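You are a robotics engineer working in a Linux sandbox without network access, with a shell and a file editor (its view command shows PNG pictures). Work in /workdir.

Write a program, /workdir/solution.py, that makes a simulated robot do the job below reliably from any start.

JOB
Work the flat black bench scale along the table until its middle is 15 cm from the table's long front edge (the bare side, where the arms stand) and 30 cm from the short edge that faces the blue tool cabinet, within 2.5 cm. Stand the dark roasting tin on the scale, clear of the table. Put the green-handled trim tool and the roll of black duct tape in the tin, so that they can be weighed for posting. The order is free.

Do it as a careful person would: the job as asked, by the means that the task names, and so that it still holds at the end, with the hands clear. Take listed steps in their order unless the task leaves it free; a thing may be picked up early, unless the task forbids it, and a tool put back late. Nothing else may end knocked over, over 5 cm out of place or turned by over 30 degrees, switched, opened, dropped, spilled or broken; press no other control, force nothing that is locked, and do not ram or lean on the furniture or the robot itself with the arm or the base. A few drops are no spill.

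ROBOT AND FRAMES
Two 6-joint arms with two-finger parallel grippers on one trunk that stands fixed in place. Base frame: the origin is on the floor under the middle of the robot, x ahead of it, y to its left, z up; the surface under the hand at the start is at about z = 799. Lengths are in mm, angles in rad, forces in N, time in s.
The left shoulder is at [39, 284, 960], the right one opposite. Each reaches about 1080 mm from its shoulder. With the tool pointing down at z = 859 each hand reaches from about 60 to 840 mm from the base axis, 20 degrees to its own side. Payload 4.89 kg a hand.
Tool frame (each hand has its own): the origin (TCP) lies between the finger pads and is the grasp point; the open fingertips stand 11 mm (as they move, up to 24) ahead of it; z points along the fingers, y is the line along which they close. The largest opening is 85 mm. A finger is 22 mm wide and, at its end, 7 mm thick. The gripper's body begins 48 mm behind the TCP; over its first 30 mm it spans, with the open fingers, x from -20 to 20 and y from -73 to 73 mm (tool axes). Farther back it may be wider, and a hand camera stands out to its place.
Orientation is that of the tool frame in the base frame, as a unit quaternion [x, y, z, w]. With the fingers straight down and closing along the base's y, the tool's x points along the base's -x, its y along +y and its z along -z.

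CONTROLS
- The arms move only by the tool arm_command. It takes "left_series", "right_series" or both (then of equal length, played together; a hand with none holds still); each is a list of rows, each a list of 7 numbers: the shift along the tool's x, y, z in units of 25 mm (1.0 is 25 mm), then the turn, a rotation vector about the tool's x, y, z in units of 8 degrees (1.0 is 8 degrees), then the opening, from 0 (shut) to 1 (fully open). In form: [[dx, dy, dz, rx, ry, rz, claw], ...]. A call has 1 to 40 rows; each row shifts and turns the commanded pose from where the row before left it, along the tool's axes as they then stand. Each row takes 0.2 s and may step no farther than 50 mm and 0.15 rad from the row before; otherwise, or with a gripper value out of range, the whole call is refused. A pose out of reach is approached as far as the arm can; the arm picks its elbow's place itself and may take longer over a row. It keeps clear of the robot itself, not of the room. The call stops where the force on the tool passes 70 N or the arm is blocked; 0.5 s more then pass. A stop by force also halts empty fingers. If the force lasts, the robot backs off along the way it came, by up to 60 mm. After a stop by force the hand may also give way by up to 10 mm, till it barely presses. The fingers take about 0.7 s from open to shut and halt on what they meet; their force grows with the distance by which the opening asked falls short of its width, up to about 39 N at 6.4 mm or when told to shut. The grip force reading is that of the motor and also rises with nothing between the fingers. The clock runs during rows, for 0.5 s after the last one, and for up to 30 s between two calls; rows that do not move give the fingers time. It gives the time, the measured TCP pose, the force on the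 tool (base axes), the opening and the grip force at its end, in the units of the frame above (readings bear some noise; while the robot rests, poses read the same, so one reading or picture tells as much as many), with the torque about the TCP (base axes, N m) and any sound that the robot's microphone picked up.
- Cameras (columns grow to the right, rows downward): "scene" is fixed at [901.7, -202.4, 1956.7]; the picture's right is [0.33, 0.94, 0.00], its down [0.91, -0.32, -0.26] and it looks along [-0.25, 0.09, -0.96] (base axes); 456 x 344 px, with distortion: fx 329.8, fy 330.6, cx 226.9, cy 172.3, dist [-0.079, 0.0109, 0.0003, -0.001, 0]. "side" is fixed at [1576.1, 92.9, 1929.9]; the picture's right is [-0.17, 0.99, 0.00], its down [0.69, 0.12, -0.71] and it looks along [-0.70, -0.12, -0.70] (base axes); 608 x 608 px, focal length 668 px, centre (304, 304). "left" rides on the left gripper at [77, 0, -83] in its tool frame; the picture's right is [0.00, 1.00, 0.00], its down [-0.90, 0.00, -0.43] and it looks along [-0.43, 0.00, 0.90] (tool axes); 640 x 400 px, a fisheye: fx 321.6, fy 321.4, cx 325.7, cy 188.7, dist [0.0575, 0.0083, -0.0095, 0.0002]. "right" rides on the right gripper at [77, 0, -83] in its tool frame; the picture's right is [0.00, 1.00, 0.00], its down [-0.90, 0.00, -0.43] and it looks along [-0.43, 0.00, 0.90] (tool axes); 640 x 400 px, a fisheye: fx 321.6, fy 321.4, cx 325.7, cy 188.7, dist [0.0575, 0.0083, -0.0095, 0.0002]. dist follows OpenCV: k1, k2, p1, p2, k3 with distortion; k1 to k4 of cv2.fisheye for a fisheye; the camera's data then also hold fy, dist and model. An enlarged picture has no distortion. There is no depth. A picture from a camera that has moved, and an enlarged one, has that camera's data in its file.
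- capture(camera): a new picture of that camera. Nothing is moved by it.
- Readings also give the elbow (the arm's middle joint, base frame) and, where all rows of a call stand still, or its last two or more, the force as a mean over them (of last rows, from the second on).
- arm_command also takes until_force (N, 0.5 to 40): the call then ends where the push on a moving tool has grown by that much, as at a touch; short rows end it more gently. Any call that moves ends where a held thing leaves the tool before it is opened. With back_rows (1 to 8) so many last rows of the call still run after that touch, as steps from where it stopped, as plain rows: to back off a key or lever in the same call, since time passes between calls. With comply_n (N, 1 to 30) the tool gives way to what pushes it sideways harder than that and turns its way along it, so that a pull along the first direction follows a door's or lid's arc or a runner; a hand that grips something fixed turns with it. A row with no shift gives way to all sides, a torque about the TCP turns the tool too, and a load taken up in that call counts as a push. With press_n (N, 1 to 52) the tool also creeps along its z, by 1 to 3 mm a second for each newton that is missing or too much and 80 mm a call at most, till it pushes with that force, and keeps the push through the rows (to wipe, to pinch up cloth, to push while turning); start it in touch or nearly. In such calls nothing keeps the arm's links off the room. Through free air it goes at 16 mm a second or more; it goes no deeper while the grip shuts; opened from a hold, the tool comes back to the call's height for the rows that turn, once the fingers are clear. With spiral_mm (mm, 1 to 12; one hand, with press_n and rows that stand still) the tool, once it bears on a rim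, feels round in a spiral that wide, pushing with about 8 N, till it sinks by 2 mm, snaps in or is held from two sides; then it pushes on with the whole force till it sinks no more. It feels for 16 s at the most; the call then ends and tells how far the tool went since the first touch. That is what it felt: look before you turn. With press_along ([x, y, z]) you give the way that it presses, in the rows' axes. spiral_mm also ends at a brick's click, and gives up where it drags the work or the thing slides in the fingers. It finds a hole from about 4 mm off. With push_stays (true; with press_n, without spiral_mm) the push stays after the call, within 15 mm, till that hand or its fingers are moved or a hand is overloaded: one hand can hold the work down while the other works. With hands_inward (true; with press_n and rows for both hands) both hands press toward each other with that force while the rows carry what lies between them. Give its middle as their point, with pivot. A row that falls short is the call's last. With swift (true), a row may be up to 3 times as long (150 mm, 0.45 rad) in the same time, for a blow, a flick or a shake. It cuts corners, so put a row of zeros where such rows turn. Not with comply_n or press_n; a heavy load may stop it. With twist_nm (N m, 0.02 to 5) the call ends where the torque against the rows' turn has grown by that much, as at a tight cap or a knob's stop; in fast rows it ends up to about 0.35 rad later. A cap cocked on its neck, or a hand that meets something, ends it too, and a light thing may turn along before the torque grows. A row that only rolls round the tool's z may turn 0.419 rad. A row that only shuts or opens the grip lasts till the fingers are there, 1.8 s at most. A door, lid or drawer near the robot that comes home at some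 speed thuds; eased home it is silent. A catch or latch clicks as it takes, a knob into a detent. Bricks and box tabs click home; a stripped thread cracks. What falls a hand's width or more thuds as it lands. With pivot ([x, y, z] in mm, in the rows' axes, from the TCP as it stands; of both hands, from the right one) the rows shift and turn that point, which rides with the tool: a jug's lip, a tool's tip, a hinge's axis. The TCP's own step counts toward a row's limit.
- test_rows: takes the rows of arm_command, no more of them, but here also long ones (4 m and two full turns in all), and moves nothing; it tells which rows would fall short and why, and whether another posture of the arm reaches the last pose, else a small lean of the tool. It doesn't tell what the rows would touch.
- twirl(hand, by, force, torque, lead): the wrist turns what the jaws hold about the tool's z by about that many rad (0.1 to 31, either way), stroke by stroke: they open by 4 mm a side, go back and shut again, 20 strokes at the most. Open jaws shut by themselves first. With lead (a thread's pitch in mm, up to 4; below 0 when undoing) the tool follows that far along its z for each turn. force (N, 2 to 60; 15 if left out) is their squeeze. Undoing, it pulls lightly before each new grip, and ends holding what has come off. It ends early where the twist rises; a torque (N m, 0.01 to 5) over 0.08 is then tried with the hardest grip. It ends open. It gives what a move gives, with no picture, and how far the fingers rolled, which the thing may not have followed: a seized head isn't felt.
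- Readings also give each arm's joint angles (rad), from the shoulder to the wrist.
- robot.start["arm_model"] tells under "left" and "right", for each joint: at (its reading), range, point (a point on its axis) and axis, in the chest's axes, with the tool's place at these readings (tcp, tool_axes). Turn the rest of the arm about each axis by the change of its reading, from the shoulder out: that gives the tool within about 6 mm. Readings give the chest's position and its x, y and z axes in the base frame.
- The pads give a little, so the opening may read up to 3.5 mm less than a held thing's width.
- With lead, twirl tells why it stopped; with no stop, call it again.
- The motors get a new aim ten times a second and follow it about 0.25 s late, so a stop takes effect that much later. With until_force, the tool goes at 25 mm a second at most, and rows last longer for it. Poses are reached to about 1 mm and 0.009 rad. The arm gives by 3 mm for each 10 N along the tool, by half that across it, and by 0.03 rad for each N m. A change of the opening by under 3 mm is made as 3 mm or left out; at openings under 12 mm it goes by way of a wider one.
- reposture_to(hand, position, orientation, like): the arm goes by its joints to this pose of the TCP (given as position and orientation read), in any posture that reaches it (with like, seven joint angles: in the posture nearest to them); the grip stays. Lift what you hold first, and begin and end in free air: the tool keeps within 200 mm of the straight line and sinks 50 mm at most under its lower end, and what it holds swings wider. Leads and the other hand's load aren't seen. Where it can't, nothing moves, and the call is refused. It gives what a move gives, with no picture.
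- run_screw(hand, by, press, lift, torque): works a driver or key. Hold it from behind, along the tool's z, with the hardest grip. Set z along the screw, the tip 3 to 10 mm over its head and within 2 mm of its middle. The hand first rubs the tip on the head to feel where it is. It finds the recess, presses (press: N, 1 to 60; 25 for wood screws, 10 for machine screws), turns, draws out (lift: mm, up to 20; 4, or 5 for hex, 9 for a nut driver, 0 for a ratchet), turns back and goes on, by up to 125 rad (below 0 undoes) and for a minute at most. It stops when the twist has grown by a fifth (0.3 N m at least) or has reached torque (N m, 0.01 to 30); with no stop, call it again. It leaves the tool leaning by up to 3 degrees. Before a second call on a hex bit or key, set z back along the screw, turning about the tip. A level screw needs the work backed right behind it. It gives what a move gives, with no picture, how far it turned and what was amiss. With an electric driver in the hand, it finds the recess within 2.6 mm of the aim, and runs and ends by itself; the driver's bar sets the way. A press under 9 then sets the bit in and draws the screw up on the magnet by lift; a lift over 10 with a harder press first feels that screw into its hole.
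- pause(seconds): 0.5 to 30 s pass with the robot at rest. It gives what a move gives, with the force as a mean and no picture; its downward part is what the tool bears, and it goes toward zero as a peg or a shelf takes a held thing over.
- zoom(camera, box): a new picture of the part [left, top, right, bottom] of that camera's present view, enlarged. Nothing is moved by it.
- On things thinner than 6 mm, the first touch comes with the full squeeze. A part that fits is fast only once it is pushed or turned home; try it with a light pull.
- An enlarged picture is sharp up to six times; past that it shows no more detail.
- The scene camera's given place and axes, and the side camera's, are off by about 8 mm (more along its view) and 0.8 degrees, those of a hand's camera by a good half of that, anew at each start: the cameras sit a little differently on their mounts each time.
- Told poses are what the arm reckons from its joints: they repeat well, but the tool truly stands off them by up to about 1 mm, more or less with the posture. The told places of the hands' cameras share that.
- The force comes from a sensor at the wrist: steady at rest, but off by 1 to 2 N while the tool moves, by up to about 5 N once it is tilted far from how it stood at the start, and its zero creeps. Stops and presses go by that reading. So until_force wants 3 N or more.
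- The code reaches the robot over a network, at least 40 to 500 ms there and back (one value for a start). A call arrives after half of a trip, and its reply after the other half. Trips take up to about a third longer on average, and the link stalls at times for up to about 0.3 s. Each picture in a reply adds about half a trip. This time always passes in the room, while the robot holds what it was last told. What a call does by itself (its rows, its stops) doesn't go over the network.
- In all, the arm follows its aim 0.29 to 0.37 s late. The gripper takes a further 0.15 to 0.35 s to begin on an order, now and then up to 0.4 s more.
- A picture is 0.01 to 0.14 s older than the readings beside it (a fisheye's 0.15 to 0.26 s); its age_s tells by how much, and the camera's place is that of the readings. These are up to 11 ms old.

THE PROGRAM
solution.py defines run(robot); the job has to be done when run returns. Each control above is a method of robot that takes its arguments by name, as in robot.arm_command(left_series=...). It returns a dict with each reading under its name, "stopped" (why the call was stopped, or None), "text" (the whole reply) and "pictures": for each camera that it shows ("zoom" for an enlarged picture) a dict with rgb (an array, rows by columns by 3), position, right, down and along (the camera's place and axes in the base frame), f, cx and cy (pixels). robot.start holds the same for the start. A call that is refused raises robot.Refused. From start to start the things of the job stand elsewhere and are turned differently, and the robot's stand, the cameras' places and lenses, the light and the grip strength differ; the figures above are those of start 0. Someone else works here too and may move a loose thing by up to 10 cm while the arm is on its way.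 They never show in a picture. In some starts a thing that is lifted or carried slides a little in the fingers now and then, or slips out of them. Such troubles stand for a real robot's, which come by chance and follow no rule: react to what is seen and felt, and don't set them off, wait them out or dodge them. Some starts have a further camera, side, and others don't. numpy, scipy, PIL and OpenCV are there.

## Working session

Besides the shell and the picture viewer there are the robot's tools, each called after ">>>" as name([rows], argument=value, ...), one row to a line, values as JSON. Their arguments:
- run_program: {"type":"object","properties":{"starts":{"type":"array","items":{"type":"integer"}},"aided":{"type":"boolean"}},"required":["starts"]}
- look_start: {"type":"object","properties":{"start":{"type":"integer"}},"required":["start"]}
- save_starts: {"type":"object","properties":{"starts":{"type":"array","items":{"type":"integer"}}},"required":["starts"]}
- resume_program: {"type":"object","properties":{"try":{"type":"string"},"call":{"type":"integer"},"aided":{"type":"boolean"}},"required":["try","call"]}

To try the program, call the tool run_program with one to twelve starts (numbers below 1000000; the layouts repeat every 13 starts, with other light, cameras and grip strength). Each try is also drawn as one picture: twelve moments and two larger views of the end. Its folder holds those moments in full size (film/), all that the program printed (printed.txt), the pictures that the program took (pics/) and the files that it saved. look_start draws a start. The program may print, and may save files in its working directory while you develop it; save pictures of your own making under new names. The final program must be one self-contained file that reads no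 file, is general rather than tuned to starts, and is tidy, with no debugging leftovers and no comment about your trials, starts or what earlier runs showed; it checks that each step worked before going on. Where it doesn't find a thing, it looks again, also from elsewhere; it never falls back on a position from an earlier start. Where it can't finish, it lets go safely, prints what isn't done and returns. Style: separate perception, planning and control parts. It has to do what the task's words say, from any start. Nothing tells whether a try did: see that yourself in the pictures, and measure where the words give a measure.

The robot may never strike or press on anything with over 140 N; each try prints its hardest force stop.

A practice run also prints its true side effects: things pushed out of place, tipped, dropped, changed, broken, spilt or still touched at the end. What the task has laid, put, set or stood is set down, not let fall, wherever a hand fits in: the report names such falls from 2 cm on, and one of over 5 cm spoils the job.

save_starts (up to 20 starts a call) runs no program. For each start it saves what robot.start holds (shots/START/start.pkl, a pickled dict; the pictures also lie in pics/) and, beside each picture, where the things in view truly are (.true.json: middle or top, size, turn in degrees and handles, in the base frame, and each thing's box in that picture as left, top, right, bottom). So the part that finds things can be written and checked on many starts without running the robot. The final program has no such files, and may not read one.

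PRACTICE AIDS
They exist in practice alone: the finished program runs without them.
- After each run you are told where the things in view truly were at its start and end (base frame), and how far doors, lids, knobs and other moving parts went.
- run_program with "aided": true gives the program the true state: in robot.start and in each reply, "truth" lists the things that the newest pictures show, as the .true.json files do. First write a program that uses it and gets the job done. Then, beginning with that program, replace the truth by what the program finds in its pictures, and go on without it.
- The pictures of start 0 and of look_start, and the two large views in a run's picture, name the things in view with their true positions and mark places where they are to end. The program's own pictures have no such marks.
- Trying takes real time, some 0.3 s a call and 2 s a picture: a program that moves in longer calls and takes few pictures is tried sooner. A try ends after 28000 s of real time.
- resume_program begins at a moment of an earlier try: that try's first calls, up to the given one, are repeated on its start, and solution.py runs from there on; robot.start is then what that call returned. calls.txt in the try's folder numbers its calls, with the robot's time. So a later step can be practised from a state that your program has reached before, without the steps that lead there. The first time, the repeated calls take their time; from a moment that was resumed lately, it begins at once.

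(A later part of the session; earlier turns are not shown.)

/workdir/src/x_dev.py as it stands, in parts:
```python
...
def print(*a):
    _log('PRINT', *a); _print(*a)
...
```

View /workdir/runs/016_start101/film.png

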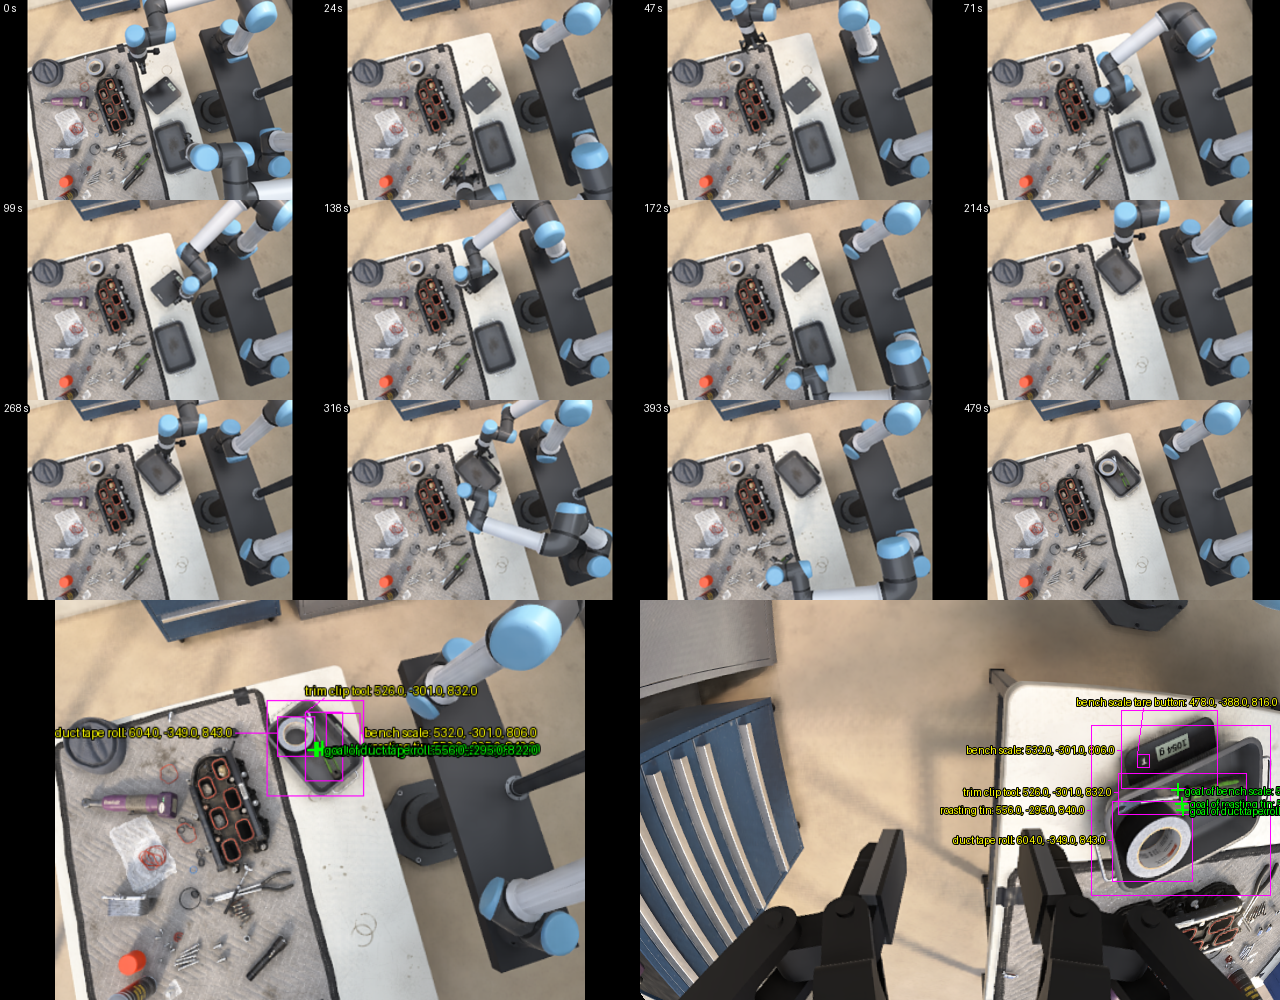

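```bash
cd /workdir && ls runs/016_start101 runs/016_start101/film && python3 - <<'E'
import math
D={100:((475,200),(481,-301)),101:((525,200),(532,-301)),102:((425,250),(426,-250)),103:((525,150),(533,-352)),104:((425,200),(428,-300)),105:((475,200),(481,-300)),106:((525,200),(531,-299)),107:((475,150),(482,-352)),108:((475,250),(482,-246)),109:((475,200),(482,-301)),110:((475,250),(479,-250)),111:((475,150),(480,-348))}
for k,(s,e) in D.items(): print(k, round(math.hypot(e[0]-s[0]-5,e[1]-s[1]+500),1))
E
sed -n 1,400p runs/016_start101/calls.txt | cut -c1-150 | sed -n 165,225p
```

```text
runs/016_start101:
calls.txt
film
film.png
pics
printed.txt
solution.py

runs/016_start101/film:
00_0s.png
01_24s.png
02_47s.png
03_71s.png
04_99s.png
05_138s.png
06_172s.png
07_214s.png
08_268s.png
09_316s.png
10_393s.png
11_479s.png
100 1.4
101 2.2
102 4.0
103 3.6
104 2.0
105 1.0
106 1.4
107 2.8
108 4.5
109 2.2
110 1.0
111 2.0
165 317.7 s arm_command
166 319.8 s arm_command
167 324.4 s arm_command
168 327.5 s arm_command
169 328.7 s pause
170 328.9 s capture
171 332.1 s arm_command
172 335.5 s arm_command
173 336.7 s pause
174 336.9 s capture
175 337.8 s test_rows
176 339.5 s arm_command
177 341.3 s arm_command
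178 342.5 s pause
179 342.7 s capture
180 343.9 s arm_command
181 350.2 s arm_command
182 351.4 s pause
183 351.5 s capture
184 353.8 s arm_command
185 355.3 s arm_command
186 358.9 s arm_command
187 361.6 s arm_command
188 362.8 s pause
189 363.0 s capture
190 366.2 s arm_command
191 370.4 s arm_command
192 371.6 s pause
193 371.8 s capture
194 372.7 s test_rows
195 375.2 s arm_command
196 377.1 s arm_command
197 378.3 s pause
198 378.5 s capture
199 379.6 s arm_command
200 385.9 s arm_command
201 387.1 s pause
202 387.3 s capture
203 389.8 s arm_command
204 391.4 s arm_command
205 392.6 s pause
206 392.8 s capture
207 402.0 s arm_command
208 404.5 s arm_command
209 405.7 s pause
210 405.9 s capture
211 407.4 s arm_command
212 413.1 s arm_command
213 414.3 s pause
214 414.5 s capture
215 416.3 s arm_command
216 418.4 s arm_command
217 423.2 s arm_command
218 425.9 s arm_command
219 427.1 s pause
220 427.3 s capture
221 431.1 s arm_command
222 432.3 s pause
223 432.5 s capture
224 433.1 s test_rows
225 433.3 s test_rows
```

>>> run_program(starts=[112,4571,20933,77018,131406,250777,389214,472660,518309,654321,803152,999001], aided=false)

```text
start 112: the program ran to its end; ended at 377 s after 200 calls; force stops 0; side effects: none; picture: runs/017_start112/film.png
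truly, at the start (base frame, mm): bench scale middle [542.0, -211.0, 806.0], turned -65.0 degrees; bare table strip top [525.0, 150.0, 797.0], turned -90.0 degrees; roasting tin middle [522.0, 245.0, 822.0], turned 52.0 degrees; bench scale pan top [558.0, -204.0, 815.0], turned -65.0 degrees; trim clip tool middle [836.0, 198.0, 813.0], turned -90.0 degrees; duct tape roll middle [921.0, -548.0, 824.0], turned 92.0 degrees; bench scale tare button middle [487.0, -297.0, 816.0], slid to -0.0 (shut 0.0, open 2.0); rail bolt middle [835.0, -305.0, 853.0], turned -90.0 degrees; port gasket middle [847.0, -243.0, 869.0], turned -90.0 degrees; port gasket middle [862.0, -345.0, 869.0], turned -90.0 degrees; rail bolt middle [820.0, -198.0, 853.0], turned -90.0 degrees; near right captive bolt middle [842.0, -416.0, 849.0], slid to -0.0 (shut 0.0, open 10.0); oil-stained paper wad middle [852.0, -343.0, 832.0]; port gasket middle [831.0, -138.0, 869.0], turned -90.0 degrees; dust cap middle [804.0, -478.0, 811.0], turned -90.0 degrees; port gasket middle [916.0, -297.0, 869.0], turned -90.0 degrees
truly, at the end (base frame, mm): bench scale middle [529.0, -348.0, 806.0], turned -65.0 degrees; bare table strip top [525.0, 150.0, 797.0], turned -90.0 degrees; roasting tin middle [556.0, -342.0, 840.0], turned 114.0 degrees; bench scale pan top [545.0, -340.0, 815.0], turned -65.0 degrees; trim clip tool middle [528.0, -353.0, 832.0], turned 157.0 degrees; duct tape roll middle [603.0, -397.0, 843.0], turned 61.0 degrees; bench scale tare button middle [474.0, -434.0, 816.0], slid to -0.0 (shut 0.0, open 2.0)
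truly, parts that move: bench scale tare button slides from 0 (shut) to 2 (open) mm: -0 at the start, -0 to -0 on the way, -0 at the end; near right captive bolt slides from 0 (shut) to 10 (open) mm: -0 at the start, -0 to -0 on the way, -0 at the end; near left captive bolt slides from 0 (shut) to 10 (open) mm: -0 at the start, -0 to -0 on the way, -0 at the end; pliers handle turns from 0 (shut) to 22 (open) degrees: -0 at the start, -0 to -0 on the way, -0 at the end; lockout tail cap turns from 0 (shut) to 90 (open) degrees: 0 at the start, 0 to 0 on the way, 0 at the end; near second captive bolt slides from 0 (shut) to 10 (open) mm: -0 at the start, -0 to -0 on the way, -0 at the end; near third captive bolt slides from 0 (shut) to 10 (open) mm: -0 at the start, -0 to -0 on the way, -0 at the end; far right captive bolt slides from 0 (shut) to 10 (open) mm: -0 at the start, -0 to -0 on the way, -0 at the end
Done.

start 4571: the program ran to its end; ended at 478 s after 258 calls; force stops 0; side effects: none; picture: runs/017_start4571/film.png
truly, at the start (base frame, mm): bench scale middle [542.0, -211.0, 806.0], turned -65.0 degrees; bare table strip top [525.0, 150.0, 797.0], turned -90.0 degrees; roasting tin middle [522.0, 245.0, 822.0], turned 52.0 degrees; bench scale pan top [558.0, -203.0, 815.0], turned -65.0 degrees; trim clip tool middle [836.0, 198.0, 813.0], turned -90.0 degrees; duct tape roll middle [921.0, -548.0, 824.0], turned 92.0 degrees; bench scale tare button middle [487.0, -297.0, 816.0], slid to -0.0 (shut 0.0, open 2.0); rail bolt middle [835.0, -305.0, 853.0], turned -90.0 degrees; near right captive bolt middle [842.0, -416.0, 849.0], slid to -0.0 (shut 0.0, open 10.0); port gasket middle [862.0, -345.0, 869.0], turned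 -90.0 degrees; dust cap middle [804.0, -478.0, 811.0], turned -90.0 degrees; port gasket middle [847.0, -242.0, 869.0], turned -90.0 degrees; rail bolt middle [820.0, -197.0, 853.0], turned -90.0 degrees; oil-stained paper wad middle [852.0, -343.0, 832.0]; port gasket middle [831.0, -138.0, 869.0], turned -90.0 degrees; port gasket middle [916.0, -297.0, 869.0], turned -90.0 degrees
truly, at the end (base frame, mm): bench scale middle [531.0, -353.0, 806.0], turned -65.0 degrees; bare table strip top [525.0, 150.0, 797.0], turned -90.0 degrees; roasting tin middle [553.0, -345.0, 840.0], turned 113.0 degrees; bench scale pan top [548.0, -345.0, 815.0], turned -65.0 degrees; trim clip tool middle [527.0, -353.0, 835.0], turned 66.0 degrees; duct tape roll middle [599.0, -402.0, 843.0], turned 77.0 degrees; bench scale tare button middle [476.0, -439.0, 816.0], slid to -0.0 (shut 0.0, open 2.0)
truly, parts that move: bench scale tare button slides from 0 (shut) to 2 (open) mm: -0 at the start, -0 to -0 on the way, -0 at the end; near right captive bolt slides from 0 (shut) to 10 (open) mm: -0 at the start, -0 to -0 on the way, -0 at the end; near left captive bolt slides from 0 (shut) to 10 (open) mm: -0 at the start, -0 to -0 on the way, -0 at the end; lockout tail cap turns from 0 (shut) to 90 (open) degrees: 0 at the start, 0 to 0 on the way, 0 at the end; pliers handle turns from 0 (shut) to 22 (open) degrees: -0 at the start, -0 to -0 on the way, -0 at the end; near second captive bolt slides from 0 (shut) to 10 (open) mm: -0 at the start, -0 to -0 on the way, -0 at the end; near third captive bolt slides from 0 (shut) to 10 (open) mm: -0 at the start, -0 to -0 on the way, -0 at the end; far right captive bolt slides from 0 (shut) to 10 (open) mm: -0 at the start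, -0 to -0 on the way, -0 at the end
Looking again: the trim tool slipped out of the fingers.
Looking again: the trim tool slipped out of the fingers.
Looking again: a move was cut short (stopped in row 1 (left hand): the held thing left the tool; the commanded pose is now the measured one).
Looking again: the trim tool slipped out of the fingers.
Done.

start 20933: the program ran to its end; ended at 412 s after 187 calls; force stops 0; side effects: none; picture: runs/017_start20933/film.png
truly, at the start (base frame, mm): bench scale middle [498.0, -188.0, 806.0], turned -65.0 degrees; bare table strip top [475.0, 150.0, 797.0], turned -90.0 degrees; roasting tin middle [438.0, 304.0, 822.0], turned 78.0 degrees; bench scale pan top [514.0, -180.0, 815.0], turned -65.0 degrees; trim clip tool middle [786.0, 198.0, 813.0], turned -90.0 degrees; duct tape roll middle [893.0, -499.0, 824.0], turned -90.0 degrees; bench scale tare button middle [443.0, -274.0, 816.0], slid to -0.0 (shut 0.0, open 2.0); near third captive bolt middle [750.0, -320.0, 842.0], slid to -0.0 (shut 0.0, open 10.0); near second captive bolt middle [733.0, -218.0, 842.0], slid to -0.0 (shut 0.0, open 10.0); rail bolt middle [785.0, -305.0, 853.0], turned -90.0 degrees; port gasket middle [797.0, -243.0, 869.0], turned -90.0 degrees; port gasket middle [812.0, -345.0, 869.0], turned -90.0 degrees; rail bolt middle [770.0, -198.0, 853.0], turned -90.0 degrees; near right captive bolt middle [792.0, -416.0, 849.0], slid to -0.0 (shut 0.0, open 10.0); oil-stained paper wad middle [802.0, -343.0, 832.0]; flashlight middle [806.0, 252.0, 817.0], turned -58.0 degrees
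truly, at the end (base frame, mm): bench scale middle [481.0, -352.0, 806.0], turned -65.0 degrees; bare table strip top [475.0, 150.0, 797.0], turned -90.0 degrees; roasting tin middle [505.0, -341.0, 840.0], turned 115.0 degrees; bench scale pan top [497.0, -345.0, 815.0], turned -65.0 degrees; trim clip tool middle [476.0, -351.0, 832.0], turned 157.0 degrees; duct tape roll middle [549.0, -391.0, 843.0], turned -15.0 degrees; bench scale tare button middle [426.0, -439.0, 816.0], slid to -0.0 (shut 0.0, open 2.0)
truly, parts that move: bench scale tare button slides from 0 (shut) to 2 (open) mm: -0 at the start, -0 to -0 on the way, -0 at the end; near third captive bolt slides from 0 (shut) to 10 (open) mm: -0 at the start, -0 to -0 on the way, -0 at the end; near second captive bolt slides from 0 (shut) to 10 (open) mm: -0 at the start, -0 to -0 on the way, -0 at the end; near right captive bolt slides from 0 (shut) to 10 (open) mm: -0 at the start, -0 to -0 on the way, -0 at the end; near left captive bolt slides from 0 (shut) to 10 (open) mm: -0 at the start, -0 to -0 on the way, -0 at the end; pliers handle turns from 0 (shut) to 22 (open) degrees: -0 at the start, -0 to -0 on the way, -0 at the end; lockout tail cap turns from 0 (shut) to 90 (open) degrees: 0 at the start, 0 to 0 on the way, 0 at the end; far right captive bolt slides from 0 (shut) to 10 (open) mm: -0 at the start, -0 to -0 on the way, -0 at the end
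Done.

start 77018: the program ran to its end; ended at 367 s after 186 calls; force stops 0; side effects: none; picture: runs/017_start77018/film.png
truly, at the start (base frame, mm): bench scale middle [500.0, -100.0, 806.0], turned -65.0 degrees; bare table strip top [475.0, 250.0, 797.0], turned -90.0 degrees; roasting tin middle [474.0, 522.0, 822.0], turned -109.0 degrees; bench scale pan top [516.0, -92.0, 815.0], turned -65.0 degrees; trim clip tool middle [786.0, 298.0, 813.0], turned -90.0 degrees; duct tape roll middle [819.0, -476.0, 824.0], turned 168.0 degrees; flashlight middle [806.0, 352.0, 817.0], turned -57.0 degrees; lockout tail cap middle [873.0, 395.0, 813.0], turned to 0.0 degrees (shut 0.0, open 90.0); bench scale tare button middle [445.0, -186.0, 816.0], slid to -0.0 (shut 0.0, open 2.0); 13 mm hex socket middle [857.0, 283.0, 813.0], turned 110.0 degrees; near second captive bolt middle [734.0, -118.0, 842.0], slid to -0.0 (shut 0.0, open 10.0); rail bolt middle [770.0, -97.0, 853.0], turned -90.0 degrees; near third captive bolt middle [750.0, -220.0, 842.0], slid to -0.0 (shut 0.0, open 10.0); star-drive screw middle [853.0, 238.0, 806.0], turned -152.0 degrees; star-drive screw middle [842.0, 221.0, 806.0], turned -163.0 degrees; port gasket middle [797.0, -142.0, 869.0], turned -90.0 degrees
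truly, at the end (base frame, mm): bench scale middle [483.0, -250.0, 806.0], turned -65.0 degrees; bare table strip top [475.0, 250.0, 797.0], turned -90.0 degrees; roasting tin middle [501.0, -250.0, 840.0], turned -67.0 degrees; bench scale pan top [499.0, -242.0, 815.0], turned -65.0 degrees; trim clip tool middle [474.0, -259.0, 832.0], turned 156.0 degrees; duct tape roll middle [548.0, -305.0, 843.0], turned 169.0 degrees
truly, parts that move: lockout tail cap turns from 0 (shut) to 90 (open) degrees: 0 at the start, 0 to 0 on the way, 0 at the end; bench scale tare button slides from 0 (shut) to 2 (open) mm: -0 at the start, -0 to -0 on the way, -0 at the end; near second captive bolt slides from 0 (shut) to 10 (open) mm: -0 at the start, -0 to -0 on the way, -0 at the end; near third captive bolt slides from 0 (shut) to 10 (open) mm: -0 at the start, -0 to -0 on the way, -0 at the end; pliers handle turns from 0 (shut) to 22 (open) degrees: -0 at the start, -0 to -0 on the way, -0 at the end; far left captive bolt slides from 0 (shut) to 10 (open) mm: -0 at the start, -0 to -0 on the way, -0 at the end; telescopic handle slides from 0 (shut) to 70 (open) mm: -0 at the start, -0 to -0 on the way, -0 at the end; flashlight button slides from 0 (shut) to 2 (open) mm: -0 at the start, -0 to -0 on the way, -0 at the end
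Done.

start 131406: the program ran to its end; ended at 336 s after 167 calls; force stops 0; side effects: none; picture: runs/017_start131406/film.png
truly, at the start (base frame, mm): bench scale middle [535.0, -160.0, 806.0], turned -65.0 degrees; bare table strip top [525.0, 200.0, 797.0], turned -90.0 degrees; roasting tin middle [524.0, 417.0, 822.0], turned -92.0 degrees; bench scale pan top [551.0, -153.0, 815.0], turned -65.0 degrees; trim clip tool middle [836.0, 248.0, 813.0], turned -90.0 degrees; duct tape roll middle [943.0, -449.0, 824.0], turned -90.0 degrees; bench scale tare button middle [480.0, -246.0, 816.0], slid to -0.0 (shut 0.0, open 2.0); rail bolt middle [820.0, -148.0, 853.0], turned -90.0 degrees; port gasket middle [847.0, -193.0, 869.0], turned -90.0 degrees; rail bolt middle [835.0, -255.0, 853.0], turned -90.0 degrees; port gasket middle [831.0, -88.0, 869.0], turned -90.0 degrees; port gasket middle [862.0, -295.0, 869.0], turned -90.0 degrees; oil-stained paper wad middle [852.0, -293.0, 832.0]; near right captive bolt middle [842.0, -366.0, 849.0], slid to -0.0 (shut 0.0, open 10.0); intake manifold middle [873.0, -178.0, 835.0], turned -90.0 degrees; port gasket middle [900.0, -143.0, 869.0], turned -90.0 degrees
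truly, at the end (base frame, mm): bench scale middle [531.0, -301.0, 806.0], turned -66.0 degrees; bare table strip top [525.0, 200.0, 797.0], turned -90.0 degrees; roasting tin middle [556.0, -292.0, 840.0], turned -66.0 degrees; bench scale pan top [547.0, -294.0, 815.0], turned -66.0 degrees; trim clip tool middle [529.0, -300.0, 832.0], turned 158.0 degrees; duct tape roll middle [604.0, -346.0, 843.0], turned -137.0 degrees; bench scale tare button middle [475.0, -387.0, 816.0], slid to -0.0 (shut 0.0, open 2.0)
truly, parts that move: bench scale tare button slides from 0 (shut) to 2 (open) mm: -0 at the start, -0 to -0 on the way, -0 at the end; near right captive bolt slides from 0 (shut) to 10 (open) mm: -0 at the start, -0 to -0 on the way, -0 at the end; pliers handle turns from 0 (shut) to 22 (open) degrees: -0 at the start, -0 to -0 on the way, -0 at the end; lockout tail cap turns from 0 (shut) to 90 (open) degrees: 0 at the start, 0 to 0 on the way, 0 at the end; flashlight button slides from 0 (shut) to 2 (open) mm: -0 at the start, -0 to -0 on the way, -0 at the end; near second captive bolt slides from 0 (shut) to 10 (open) mm: -0 at the start, -0 to -0 on the way, -0 at the end; near third captive bolt slides from 0 (shut) to 10 (open) mm: -0 at the start, -0 to -0 on the way, -0 at the end; far right captive bolt slides from 0 (shut) to 10 (open) mm: -0 at the start, -0 to -0 on the way, -0 at the end
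Done.

start 250777: the program ran to its end; ended at 318 s after 163 calls; force stops 0; side effects: none; picture: runs/017_start250777/film.png
truly, at the start (base frame, mm): bench scale middle [487.0, -191.0, 806.0], turned -65.0 degrees; bare table strip top [475.0, 150.0, 797.0], turned -90.0 degrees; roasting tin middle [521.0, 346.0, 822.0], turned 91.0 degrees; bench scale pan top [503.0, -183.0, 815.0], turned -65.0 degrees; trim clip tool middle [786.0, 198.0, 813.0], turned -90.0 degrees; duct tape roll middle [817.0, -579.0, 824.0], turned -9.0 degrees; bench scale tare button middle [432.0, -277.0, 816.0], slid to -0.0 (shut 0.0, open 2.0); rail bolt middle [770.0, -198.0, 853.0], turned -90.0 degrees; rail bolt middle [785.0, -305.0, 853.0], turned -90.0 degrees; port gasket middle [797.0, -243.0, 869.0], turned -90.0 degrees; port gasket middle [781.0, -138.0, 869.0], turned -90.0 degrees; port gasket middle [812.0, -345.0, 869.0], turned -90.0 degrees; near right captive bolt middle [792.0, -416.0, 849.0], slid to -0.0 (shut 0.0, open 10.0); oil-stained paper wad middle [802.0, -343.0, 832.0]; flashlight middle [806.0, 252.0, 817.0], turned -58.0 degrees
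truly, at the end (base frame, mm): bench scale middle [479.0, -352.0, 806.0], turned -65.0 degrees; bare table strip top [475.0, 150.0, 797.0], turned -90.0 degrees; roasting tin middle [501.0, -342.0, 840.0], turned 114.0 degrees; bench scale pan top [495.0, -345.0, 815.0], turned -65.0 degrees; trim clip tool middle [472.0, -351.0, 832.0], turned 157.0 degrees; duct tape roll middle [548.0, -397.0, 843.0], turned -12.0 degrees; bench scale tare button middle [424.0, -438.0, 816.0], slid to -0.0 (shut 0.0, open 2.0)
truly, parts that move: bench scale tare button slides from 0 (shut) to 2 (open) mm: -0 at the start, -0 to -0 on the way, -0 at the end; near right captive bolt slides from 0 (shut) to 10 (open) mm: -0 at the start, -0 to -0 on the way, -0 at the end; lockout tail cap turns from 0 (shut) to 90 (open) degrees: 0 at the start, 0 to 0 on the way, 0 at the end; near second captive bolt slides from 0 (shut) to 10 (open) mm: -0 at the start, -0 to -0 on the way, -0 at the end; far right captive bolt slides from 0 (shut) to 10 (open) mm: -0 at the start, -0 to -0 on the way, -0 at the end; near third captive bolt slides from 0 (shut) to 10 (open) mm: -0 at the start, -0 to -0 on the way, -0 at the end; near left captive bolt slides from 0 (shut) to 10 (open) mm: -0 at the start, -0 to -0 on the way, -0 at the end; swivel drive turns from -10 (shut) to 115 (open) degrees: 0 at the start, 0 to 0 on the way, 0 at the end
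Done.

start 389214: the program ran to its end; ended at 333 s after 164 calls; force stops 0; side effects: none; picture: runs/017_start389214/film.png
truly, at the start (base frame, mm): bench scale middle [487.0, -191.0, 806.0], turned -65.0 degrees; bare table strip top [475.0, 150.0, 797.0], turned -90.0 degrees; roasting tin middle [521.0, 346.0, 822.0], turned 91.0 degrees; bench scale pan top [503.0, -183.0, 815.0], turned -65.0 degrees; trim clip tool middle [786.0, 198.0, 813.0], turned -90.0 degrees; duct tape roll middle [817.0, -579.0, 824.0], turned -9.0 degrees; flashlight middle [806.0, 252.0, 817.0], turned -58.0 degrees; near second captive bolt middle [733.0, -218.0, 842.0], slid to -0.0 (shut 0.0, open 10.0); near third captive bolt middle [750.0, -320.0, 842.0], slid to -0.0 (shut 0.0, open 10.0); bench scale tare button middle [432.0, -277.0, 816.0], slid to -0.0 (shut 0.0, open 2.0); rail bolt middle [770.0, -198.0, 853.0], turned -90.0 degrees; port gasket middle [797.0, -243.0, 869.0], turned -90.0 degrees; rail bolt middle [785.0, -305.0, 853.0], turned -90.0 degrees; 13 mm hex socket middle [857.0, 183.0, 813.0], turned 110.0 degrees; port gasket middle [781.0, -138.0, 869.0], turned -90.0 degrees; lockout tail cap middle [873.0, 295.0, 813.0], turned to 0.0 degrees (shut 0.0, open 90.0)
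truly, at the end (base frame, mm): bench scale middle [475.0, -351.0, 806.0], turned -65.0 degrees; bare table strip top [475.0, 150.0, 797.0], turned -90.0 degrees; roasting tin middle [500.0, -341.0, 840.0], turned 115.0 degrees; bench scale pan top [492.0, -343.0, 815.0], turned -65.0 degrees; trim clip tool middle [470.0, -352.0, 832.0], turned 157.0 degrees; duct tape roll middle [547.0, -396.0, 843.0], turned 6.0 degrees; bench scale tare button middle [421.0, -437.0, 816.0], slid to -0.0 (shut 0.0, open 2.0)
truly, parts that move: near second captive bolt slides from 0 (shut) to 10 (open) mm: -0 at the start, -0 to -0 on the way, -0 at the end; near third captive bolt slides from 0 (shut) to 10 (open) mm: -0 at the start, -0 to -0 on the way, -0 at the end; bench scale tare button slides from 0 (shut) to 2 (open) mm: -0 at the start, -0 to -0 on the way, -0 at the end; lockout tail cap turns from 0 (shut) to 90 (open) degrees: 0 at the start, 0 to 0 on the way, 0 at the end; flashlight button slides from 0 (shut) to 2 (open) mm: -0 at the start, -0 to -0 on the way, -0 at the end; near right captive bolt slides from 0 (shut) to 10 (open) mm: -0 at the start, -0 to -0 on the way, -0 at the end; far right captive bolt slides from 0 (shut) to 10 (open) mm: -0 at the start, -0 to -0 on the way, -0 at the end; near left captive bolt slides from 0 (shut) to 10 (open) mm: -0 at the start, -0 to -0 on the way, -0 at the end
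Done.

start 472660: the program ran to its end; ended at 327 s after 182 calls; force stops 0; side effects: none; picture: runs/017_start472660/film.png
truly, at the start (base frame, mm): bench scale middle [500.0, -100.0, 806.0], turned -65.0 degrees; bare table strip top [475.0, 250.0, 797.0], turned -90.0 degrees; roasting tin middle [474.0, 522.0, 822.0], turned -109.0 degrees; bench scale pan top [516.0, -92.0, 815.0], turned -65.0 degrees; trim clip tool middle [786.0, 298.0, 813.0], turned -90.0 degrees; duct tape roll middle [819.0, -476.0, 824.0], turned 168.0 degrees; bench scale tare button middle [445.0, -186.0, 816.0], slid to -0.0 (shut 0.0, open 2.0); rail bolt middle [770.0, -98.0, 853.0], turned -90.0 degrees; rail bolt middle [785.0, -205.0, 853.0], turned -90.0 degrees; port gasket middle [797.0, -143.0, 869.0], turned -90.0 degrees; port gasket middle [812.0, -245.0, 869.0], turned -90.0 degrees; port gasket middle [781.0, -38.0, 869.0], turned -90.0 degrees; oil-stained paper wad middle [802.0, -243.0, 832.0]; near right captive bolt middle [792.0, -316.0, 849.0], slid to -0.0 (shut 0.0, open 10.0); intake manifold middle [823.0, -128.0, 835.0], turned -90.0 degrees; dust cap middle [754.0, -378.0, 811.0], turned -90.0 degrees
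truly, at the end (base frame, mm): bench scale middle [482.0, -250.0, 806.0], turned -64.0 degrees; bare table strip top [475.0, 250.0, 797.0], turned -90.0 degrees; roasting tin middle [508.0, -239.0, 840.0], turned -64.0 degrees; bench scale pan top [499.0, -242.0, 815.0], turned -64.0 degrees; trim clip tool middle [479.0, -251.0, 832.0], turned 158.0 degrees; duct tape roll middle [556.0, -290.0, 843.0], turned 168.0 degrees
truly, parts that move: bench scale tare button slides from 0 (shut) to 2 (open) mm: -0 at the start, -0 to -0 on the way, -0 at the end; near right captive bolt slides from 0 (shut) to 10 (open) mm: -0 at the start, -0 to -0 on the way, -0 at the end; pliers handle turns from 0 (shut) to 22 (open) degrees: -0 at the start, -0 to -0 on the way, -0 at the end; far left captive bolt slides from 0 (shut) to 10 (open) mm: -0 at the start, -0 to -0 on the way, -0 at the end; telescopic handle slides from 0 (shut) to 70 (open) mm: -0 at the start, -0 to -0 on the way, -0 at the end; flashlight button slides from 0 (shut) to 2 (open) mm: -0 at the start, -0 to -0 on the way, -0 at the end; near third captive bolt slides from 0 (shut) to 10 (open) mm: -0 at the start, -0 to -0 on the way, -0 at the end; far right captive bolt slides from 0 (shut) to 10 (open) mm: -0 at the start, -0 to -0 on the way, -0 at the end
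Looking again: the scale is no longer where it was seen.
Done.

start 518309: the program ran to its end; ended at 336 s after 165 calls; force stops 0; side effects: none; picture: runs/017_start518309/film.png
truly, at the start (base frame, mm): bench scale middle [569.0, -196.0, 806.0], turned -65.0 degrees; bare table strip top [525.0, 150.0, 797.0], turned -90.0 degrees; roasting tin middle [533.0, 234.0, 822.0], turned -80.0 degrees; bench scale pan top [585.0, -189.0, 815.0], turned -65.0 degrees; trim clip tool middle [836.0, 198.0, 813.0], turned -90.0 degrees; duct tape roll middle [943.0, -499.0, 824.0], turned -90.0 degrees; bench scale tare button middle [514.0, -282.0, 816.0], slid to -0.0 (shut 0.0, open 2.0); rail bolt middle [820.0, -198.0, 853.0], turned -90.0 degrees; flashlight middle [856.0, 252.0, 817.0], turned -58.0 degrees; port gasket middle [831.0, -138.0, 869.0], turned -90.0 degrees
truly, at the end (base frame, mm): bench scale middle [531.0, -351.0, 806.0], turned -65.0 degrees; bare table strip top [525.0, 150.0, 797.0], turned -90.0 degrees; roasting tin middle [550.0, -340.0, 840.0], turned -67.0 degrees; bench scale pan top [547.0, -343.0, 815.0], turned -65.0 degrees; trim clip tool middle [521.0, -348.0, 832.0], turned 156.0 degrees; duct tape roll middle [596.0, -393.0, 843.0], turned -137.0 degrees; bench scale tare button middle [476.0, -437.0, 816.0], slid to -0.0 (shut 0.0, open 2.0)
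truly, parts that move: bench scale tare button slides from 0 (shut) to 2 (open) mm: -0 at the start, -0 to -0 on the way, -0 at the end; lockout tail cap turns from 0 (shut) to 90 (open) degrees: 0 at the start, 0 to 0 on the way, 0 at the end; pliers handle turns from 0 (shut) to 22 (open) degrees: -0 at the start, -0 to -0 on the way, -0 at the end; near right captive bolt slides from 0 (shut) to 10 (open) mm: -0 at the start, -0 to -0 on the way, -0 at the end; near second captive bolt slides from 0 (shut) to 10 (open) mm: -0 at the start, -0 to -0 on the way, -0 at the end; near third captive bolt slides from 0 (shut) to 10 (open) mm: -0 at the start, -0 to -0 on the way, -0 at the end; far right captive bolt slides from 0 (shut) to 10 (open) mm: -0 at the start, -0 to -0 on the way, -0 at the end; near left captive bolt slides from 0 (shut) to 10 (open) mm: -0 at the start, -0 to -0 on the way, -0 at the end
Done.

start 654321: the program ran to its end; ended at 315 s after 162 calls; force stops 0; side effects: none; picture: runs/017_start654321/film.png
truly, at the start (base frame, mm): bench scale middle [480.0, -138.0, 806.0], turned -65.0 degrees; bare table strip top [475.0, 200.0, 797.0], turned -90.0 degrees; roasting tin middle [474.0, 366.0, 822.0], turned -53.0 degrees; bench scale pan top [496.0, -130.0, 815.0], turned -65.0 degrees; trim clip tool middle [786.0, 248.0, 813.0], turned -90.0 degrees; duct tape roll middle [893.0, -449.0, 824.0], turned -90.0 degrees; bench scale tare button middle [425.0, -224.0, 816.0], slid to -0.0 (shut 0.0, open 2.0); rail bolt middle [785.0, -255.0, 853.0], turned -90.0 degrees; rail bolt middle [770.0, -148.0, 853.0], turned -90.0 degrees; port gasket middle [797.0, -193.0, 869.0], turned -90.0 degrees; port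 gasket middle [812.0, -295.0, 869.0], turned -90.0 degrees; port gasket middle [781.0, -88.0, 869.0], turned -90.0 degrees; near right captive bolt middle [792.0, -366.0, 849.0], slid to -0.0 (shut 0.0, open 10.0); oil-stained paper wad middle [802.0, -293.0, 832.0]; dust cap middle [754.0, -428.0, 811.0], turned -90.0 degrees; flashlight middle [806.0, 302.0, 817.0], turned -58.0 degrees
truly, at the end (base frame, mm): bench scale middle [480.0, -299.0, 806.0], turned -65.0 degrees; bare table strip top [475.0, 200.0, 797.0], turned -90.0 degrees; roasting tin middle [500.0, -291.0, 840.0], turned -68.0 degrees; bench scale pan top [496.0, -292.0, 815.0], turned -65.0 degrees; trim clip tool middle [470.0, -298.0, 832.0], turned 155.0 degrees; duct tape roll middle [542.0, -345.0, 843.0], turned -15.0 degrees; bench scale tare button middle [424.0, -385.0, 816.0], slid to -0.0 (shut 0.0, open 2.0)
truly, parts that move: bench scale tare button slides from 0 (shut) to 2 (open) mm: -0 at the start, -0 to -0 on the way, -0 at the end; near right captive bolt slides from 0 (shut) to 10 (open) mm: -0 at the start, -0 to -0 on the way, -0 at the end; lockout tail cap turns from 0 (shut) to 90 (open) degrees: 0 at the start, 0 to 0 on the way, 0 at the end; pliers handle turns from 0 (shut) to 22 (open) degrees: -0 at the start, -0 to -0 on the way, -0 at the end; far right captive bolt slides from 0 (shut) to 10 (open) mm: -0 at the start, -0 to -0 on the way, -0 at the end; near second captive bolt slides from 0 (shut) to 10 (open) mm: -0 at the start, -0 to -0 on the way, -0 at the end; near third captive bolt slides from 0 (shut) to 10 (open) mm: -0 at the start, -0 to -0 on the way, -0 at the end; near left captive bolt slides from 0 (shut) to 10 (open) mm: -0 at the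 start, -0 to -0 on the way, -0 at the end
Done.

start 803152: the program ran to its end; ended at 1208 s after 475 calls; force stops 0; side effects: none; picture: runs/017_start803152/film.png
truly, at the start (base frame, mm): bench scale middle [569.0, -196.0, 806.0], turned -65.0 degrees; bare table strip top [525.0, 150.0, 797.0], turned -90.0 degrees; roasting tin middle [533.0, 234.0, 822.0], turned -80.0 degrees; bench scale pan top [585.0, -189.0, 815.0], turned -65.0 degrees; trim clip tool middle [836.0, 198.0, 813.0], turned -90.0 degrees; duct tape roll middle [943.0, -499.0, 824.0], turned -90.0 degrees; bench scale tare button middle [514.0, -282.0, 816.0], slid to -0.0 (shut 0.0, open 2.0); near third captive bolt middle [800.0, -320.0, 842.0], slid to -0.0 (shut 0.0, open 10.0); rail bolt middle [820.0, -198.0, 853.0], turned -90.0 degrees; rail bolt middle [835.0, -305.0, 853.0], turned -90.0 degrees; port gasket middle [847.0, -243.0, 869.0], turned -90.0 degrees; port gasket middle [831.0, -138.0, 869.0], turned -90.0 degrees; port gasket middle [862.0, -345.0, 869.0], turned -90.0 degrees; flashlight middle [856.0, 252.0, 817.0], turned -58.0 degrees; oil-stained paper wad middle [852.0, -343.0, 832.0]; near right captive bolt middle [842.0, -416.0, 849.0], slid to -0.0 (shut 0.0, open 10.0)
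truly, at the end (base frame, mm): bench scale middle [532.0, -354.0, 806.0], turned -65.0 degrees; bare table strip top [525.0, 150.0, 797.0], turned -90.0 degrees; roasting tin middle [555.0, -341.0, 840.0], turned -66.0 degrees; bench scale pan top [548.0, -346.0, 815.0], turned -65.0 degrees; trim clip tool middle [529.0, -347.0, 834.0], turned 100.0 degrees; duct tape roll middle [603.0, -396.0, 843.0], turned -49.0 degrees; bench scale tare button middle [477.0, -440.0, 816.0], slid to -0.0 (shut 0.0, open 2.0)
truly, parts that move: bench scale tare button slides from 0 (shut) to 2 (open) mm: -0 at the start, -0 to -0 on the way, -0 at the end; near third captive bolt slides from 0 (shut) to 10 (open) mm: -0 at the start, -0 to -0 on the way, -0 at the end; near right captive bolt slides from 0 (shut) to 10 (open) mm: -0 at the start, -0 to -0 on the way, -0 at the end; lockout tail cap turns from 0 (shut) to 90 (open) degrees: 0 at the start, 0 to 0 on the way, 0 at the end; pliers handle turns from 0 (shut) to 22 (open) degrees: -0 at the start, -0 to -0 on the way, -0 at the end; near second captive bolt slides from 0 (shut) to 10 (open) mm: -0 at the start, -0 to -0 on the way, -0 at the end; far right captive bolt slides from 0 (shut) to 10 (open) mm: -0 at the start, -0 to -0 on the way, -0 at the end; near left captive bolt slides from 0 (shut) to 10 (open) mm: -0 at the start, -0 to -0 on the way, -0 at the end
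Looking again: the trim tool slipped out of the fingers.
Looking again: the tape is no longer where it was seen.
Looking again: the trim tool is not to be seen.
Looking again: the trim tool is not to be seen.
Looking again: the trim tool is not to be seen.
Looking again: the trim tool is not to be seen.
Looking again: the trim tool is no longer where it was seen.
Done.

start 999001: the program ran to its end; ended at 356 s after 188 calls; force stops 0; side effects: none; picture: runs/017_start999001/film.png
truly, at the start (base frame, mm): bench scale middle [498.0, -188.0, 806.0], turned -65.0 degrees; bare table strip top [475.0, 150.0, 797.0], turned -90.0 degrees; roasting tin middle [438.0, 304.0, 822.0], turned 78.0 degrees; bench scale pan top [514.0, -180.0, 815.0], turned -65.0 degrees; trim clip tool middle [786.0, 198.0, 813.0], turned -90.0 degrees; duct tape roll middle [893.0, -499.0, 824.0], turned -90.0 degrees; near third captive bolt middle [750.0, -320.0, 842.0], slid to -0.0 (shut 0.0, open 10.0); flashlight middle [806.0, 252.0, 817.0], turned -58.0 degrees; near second captive bolt middle [733.0, -218.0, 842.0], slid to -0.0 (shut 0.0, open 10.0); rail bolt middle [785.0, -305.0, 853.0], turned -90.0 degrees; port gasket middle [797.0, -243.0, 869.0], turned -90.0 degrees; rail bolt middle [770.0, -198.0, 853.0], turned -90.0 degrees; bench scale tare button middle [443.0, -274.0, 816.0], slid to -0.0 (shut 0.0, open 2.0); port gasket middle [812.0, -345.0, 869.0], turned -90.0 degrees; port gasket middle [781.0, -138.0, 869.0], turned -90.0 degrees; near right captive bolt middle [792.0, -416.0, 849.0], slid to -0.0 (shut 0.0, open 10.0)
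truly, at the end (base frame, mm): bench scale middle [481.0, -353.0, 806.0], turned -66.0 degrees; bare table strip top [475.0, 150.0, 797.0], turned -90.0 degrees; roasting tin middle [503.0, -343.0, 840.0], turned 113.0 degrees; bench scale pan top [497.0, -345.0, 815.0], turned -66.0 degrees; trim clip tool middle [474.0, -353.0, 832.0], turned 156.0 degrees; duct tape roll middle [549.0, -398.0, 843.0], turned -32.0 degrees; bench scale tare button middle [425.0, -438.0, 816.0], slid to -0.0 (shut 0.0, open 2.0)
truly, parts that move: near third captive bolt slides from 0 (shut) to 10 (open) mm: -0 at the start, -0 to -0 on the way, -0 at the end; near second captive bolt slides from 0 (shut) to 10 (open) mm: -0 at the start, -0 to -0 on the way, -0 at the end; bench scale tare button slides from 0 (shut) to 2 (open) mm: -0 at the start, -0 to -0 on the way, -0 at the end; near right captive bolt slides from 0 (shut) to 10 (open) mm: -0 at the start, -0 to -0 on the way, -0 at the end; near left captive bolt slides from 0 (shut) to 10 (open) mm: -0 at the start, -0 to -0 on the way, -0 at the end; pliers handle turns from 0 (shut) to 22 (open) degrees: -0 at the start, -0 to -0 on the way, -0 at the end; lockout tail cap turns from 0 (shut) to 90 (open) degrees: 0 at the start, 0 to 0 on the way, 0 at the end; far right captive bolt slides from 0 (shut) to 10 (open) mm: -0 at the start, -0 to -0 on the way, -0 at the end
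Done.
```

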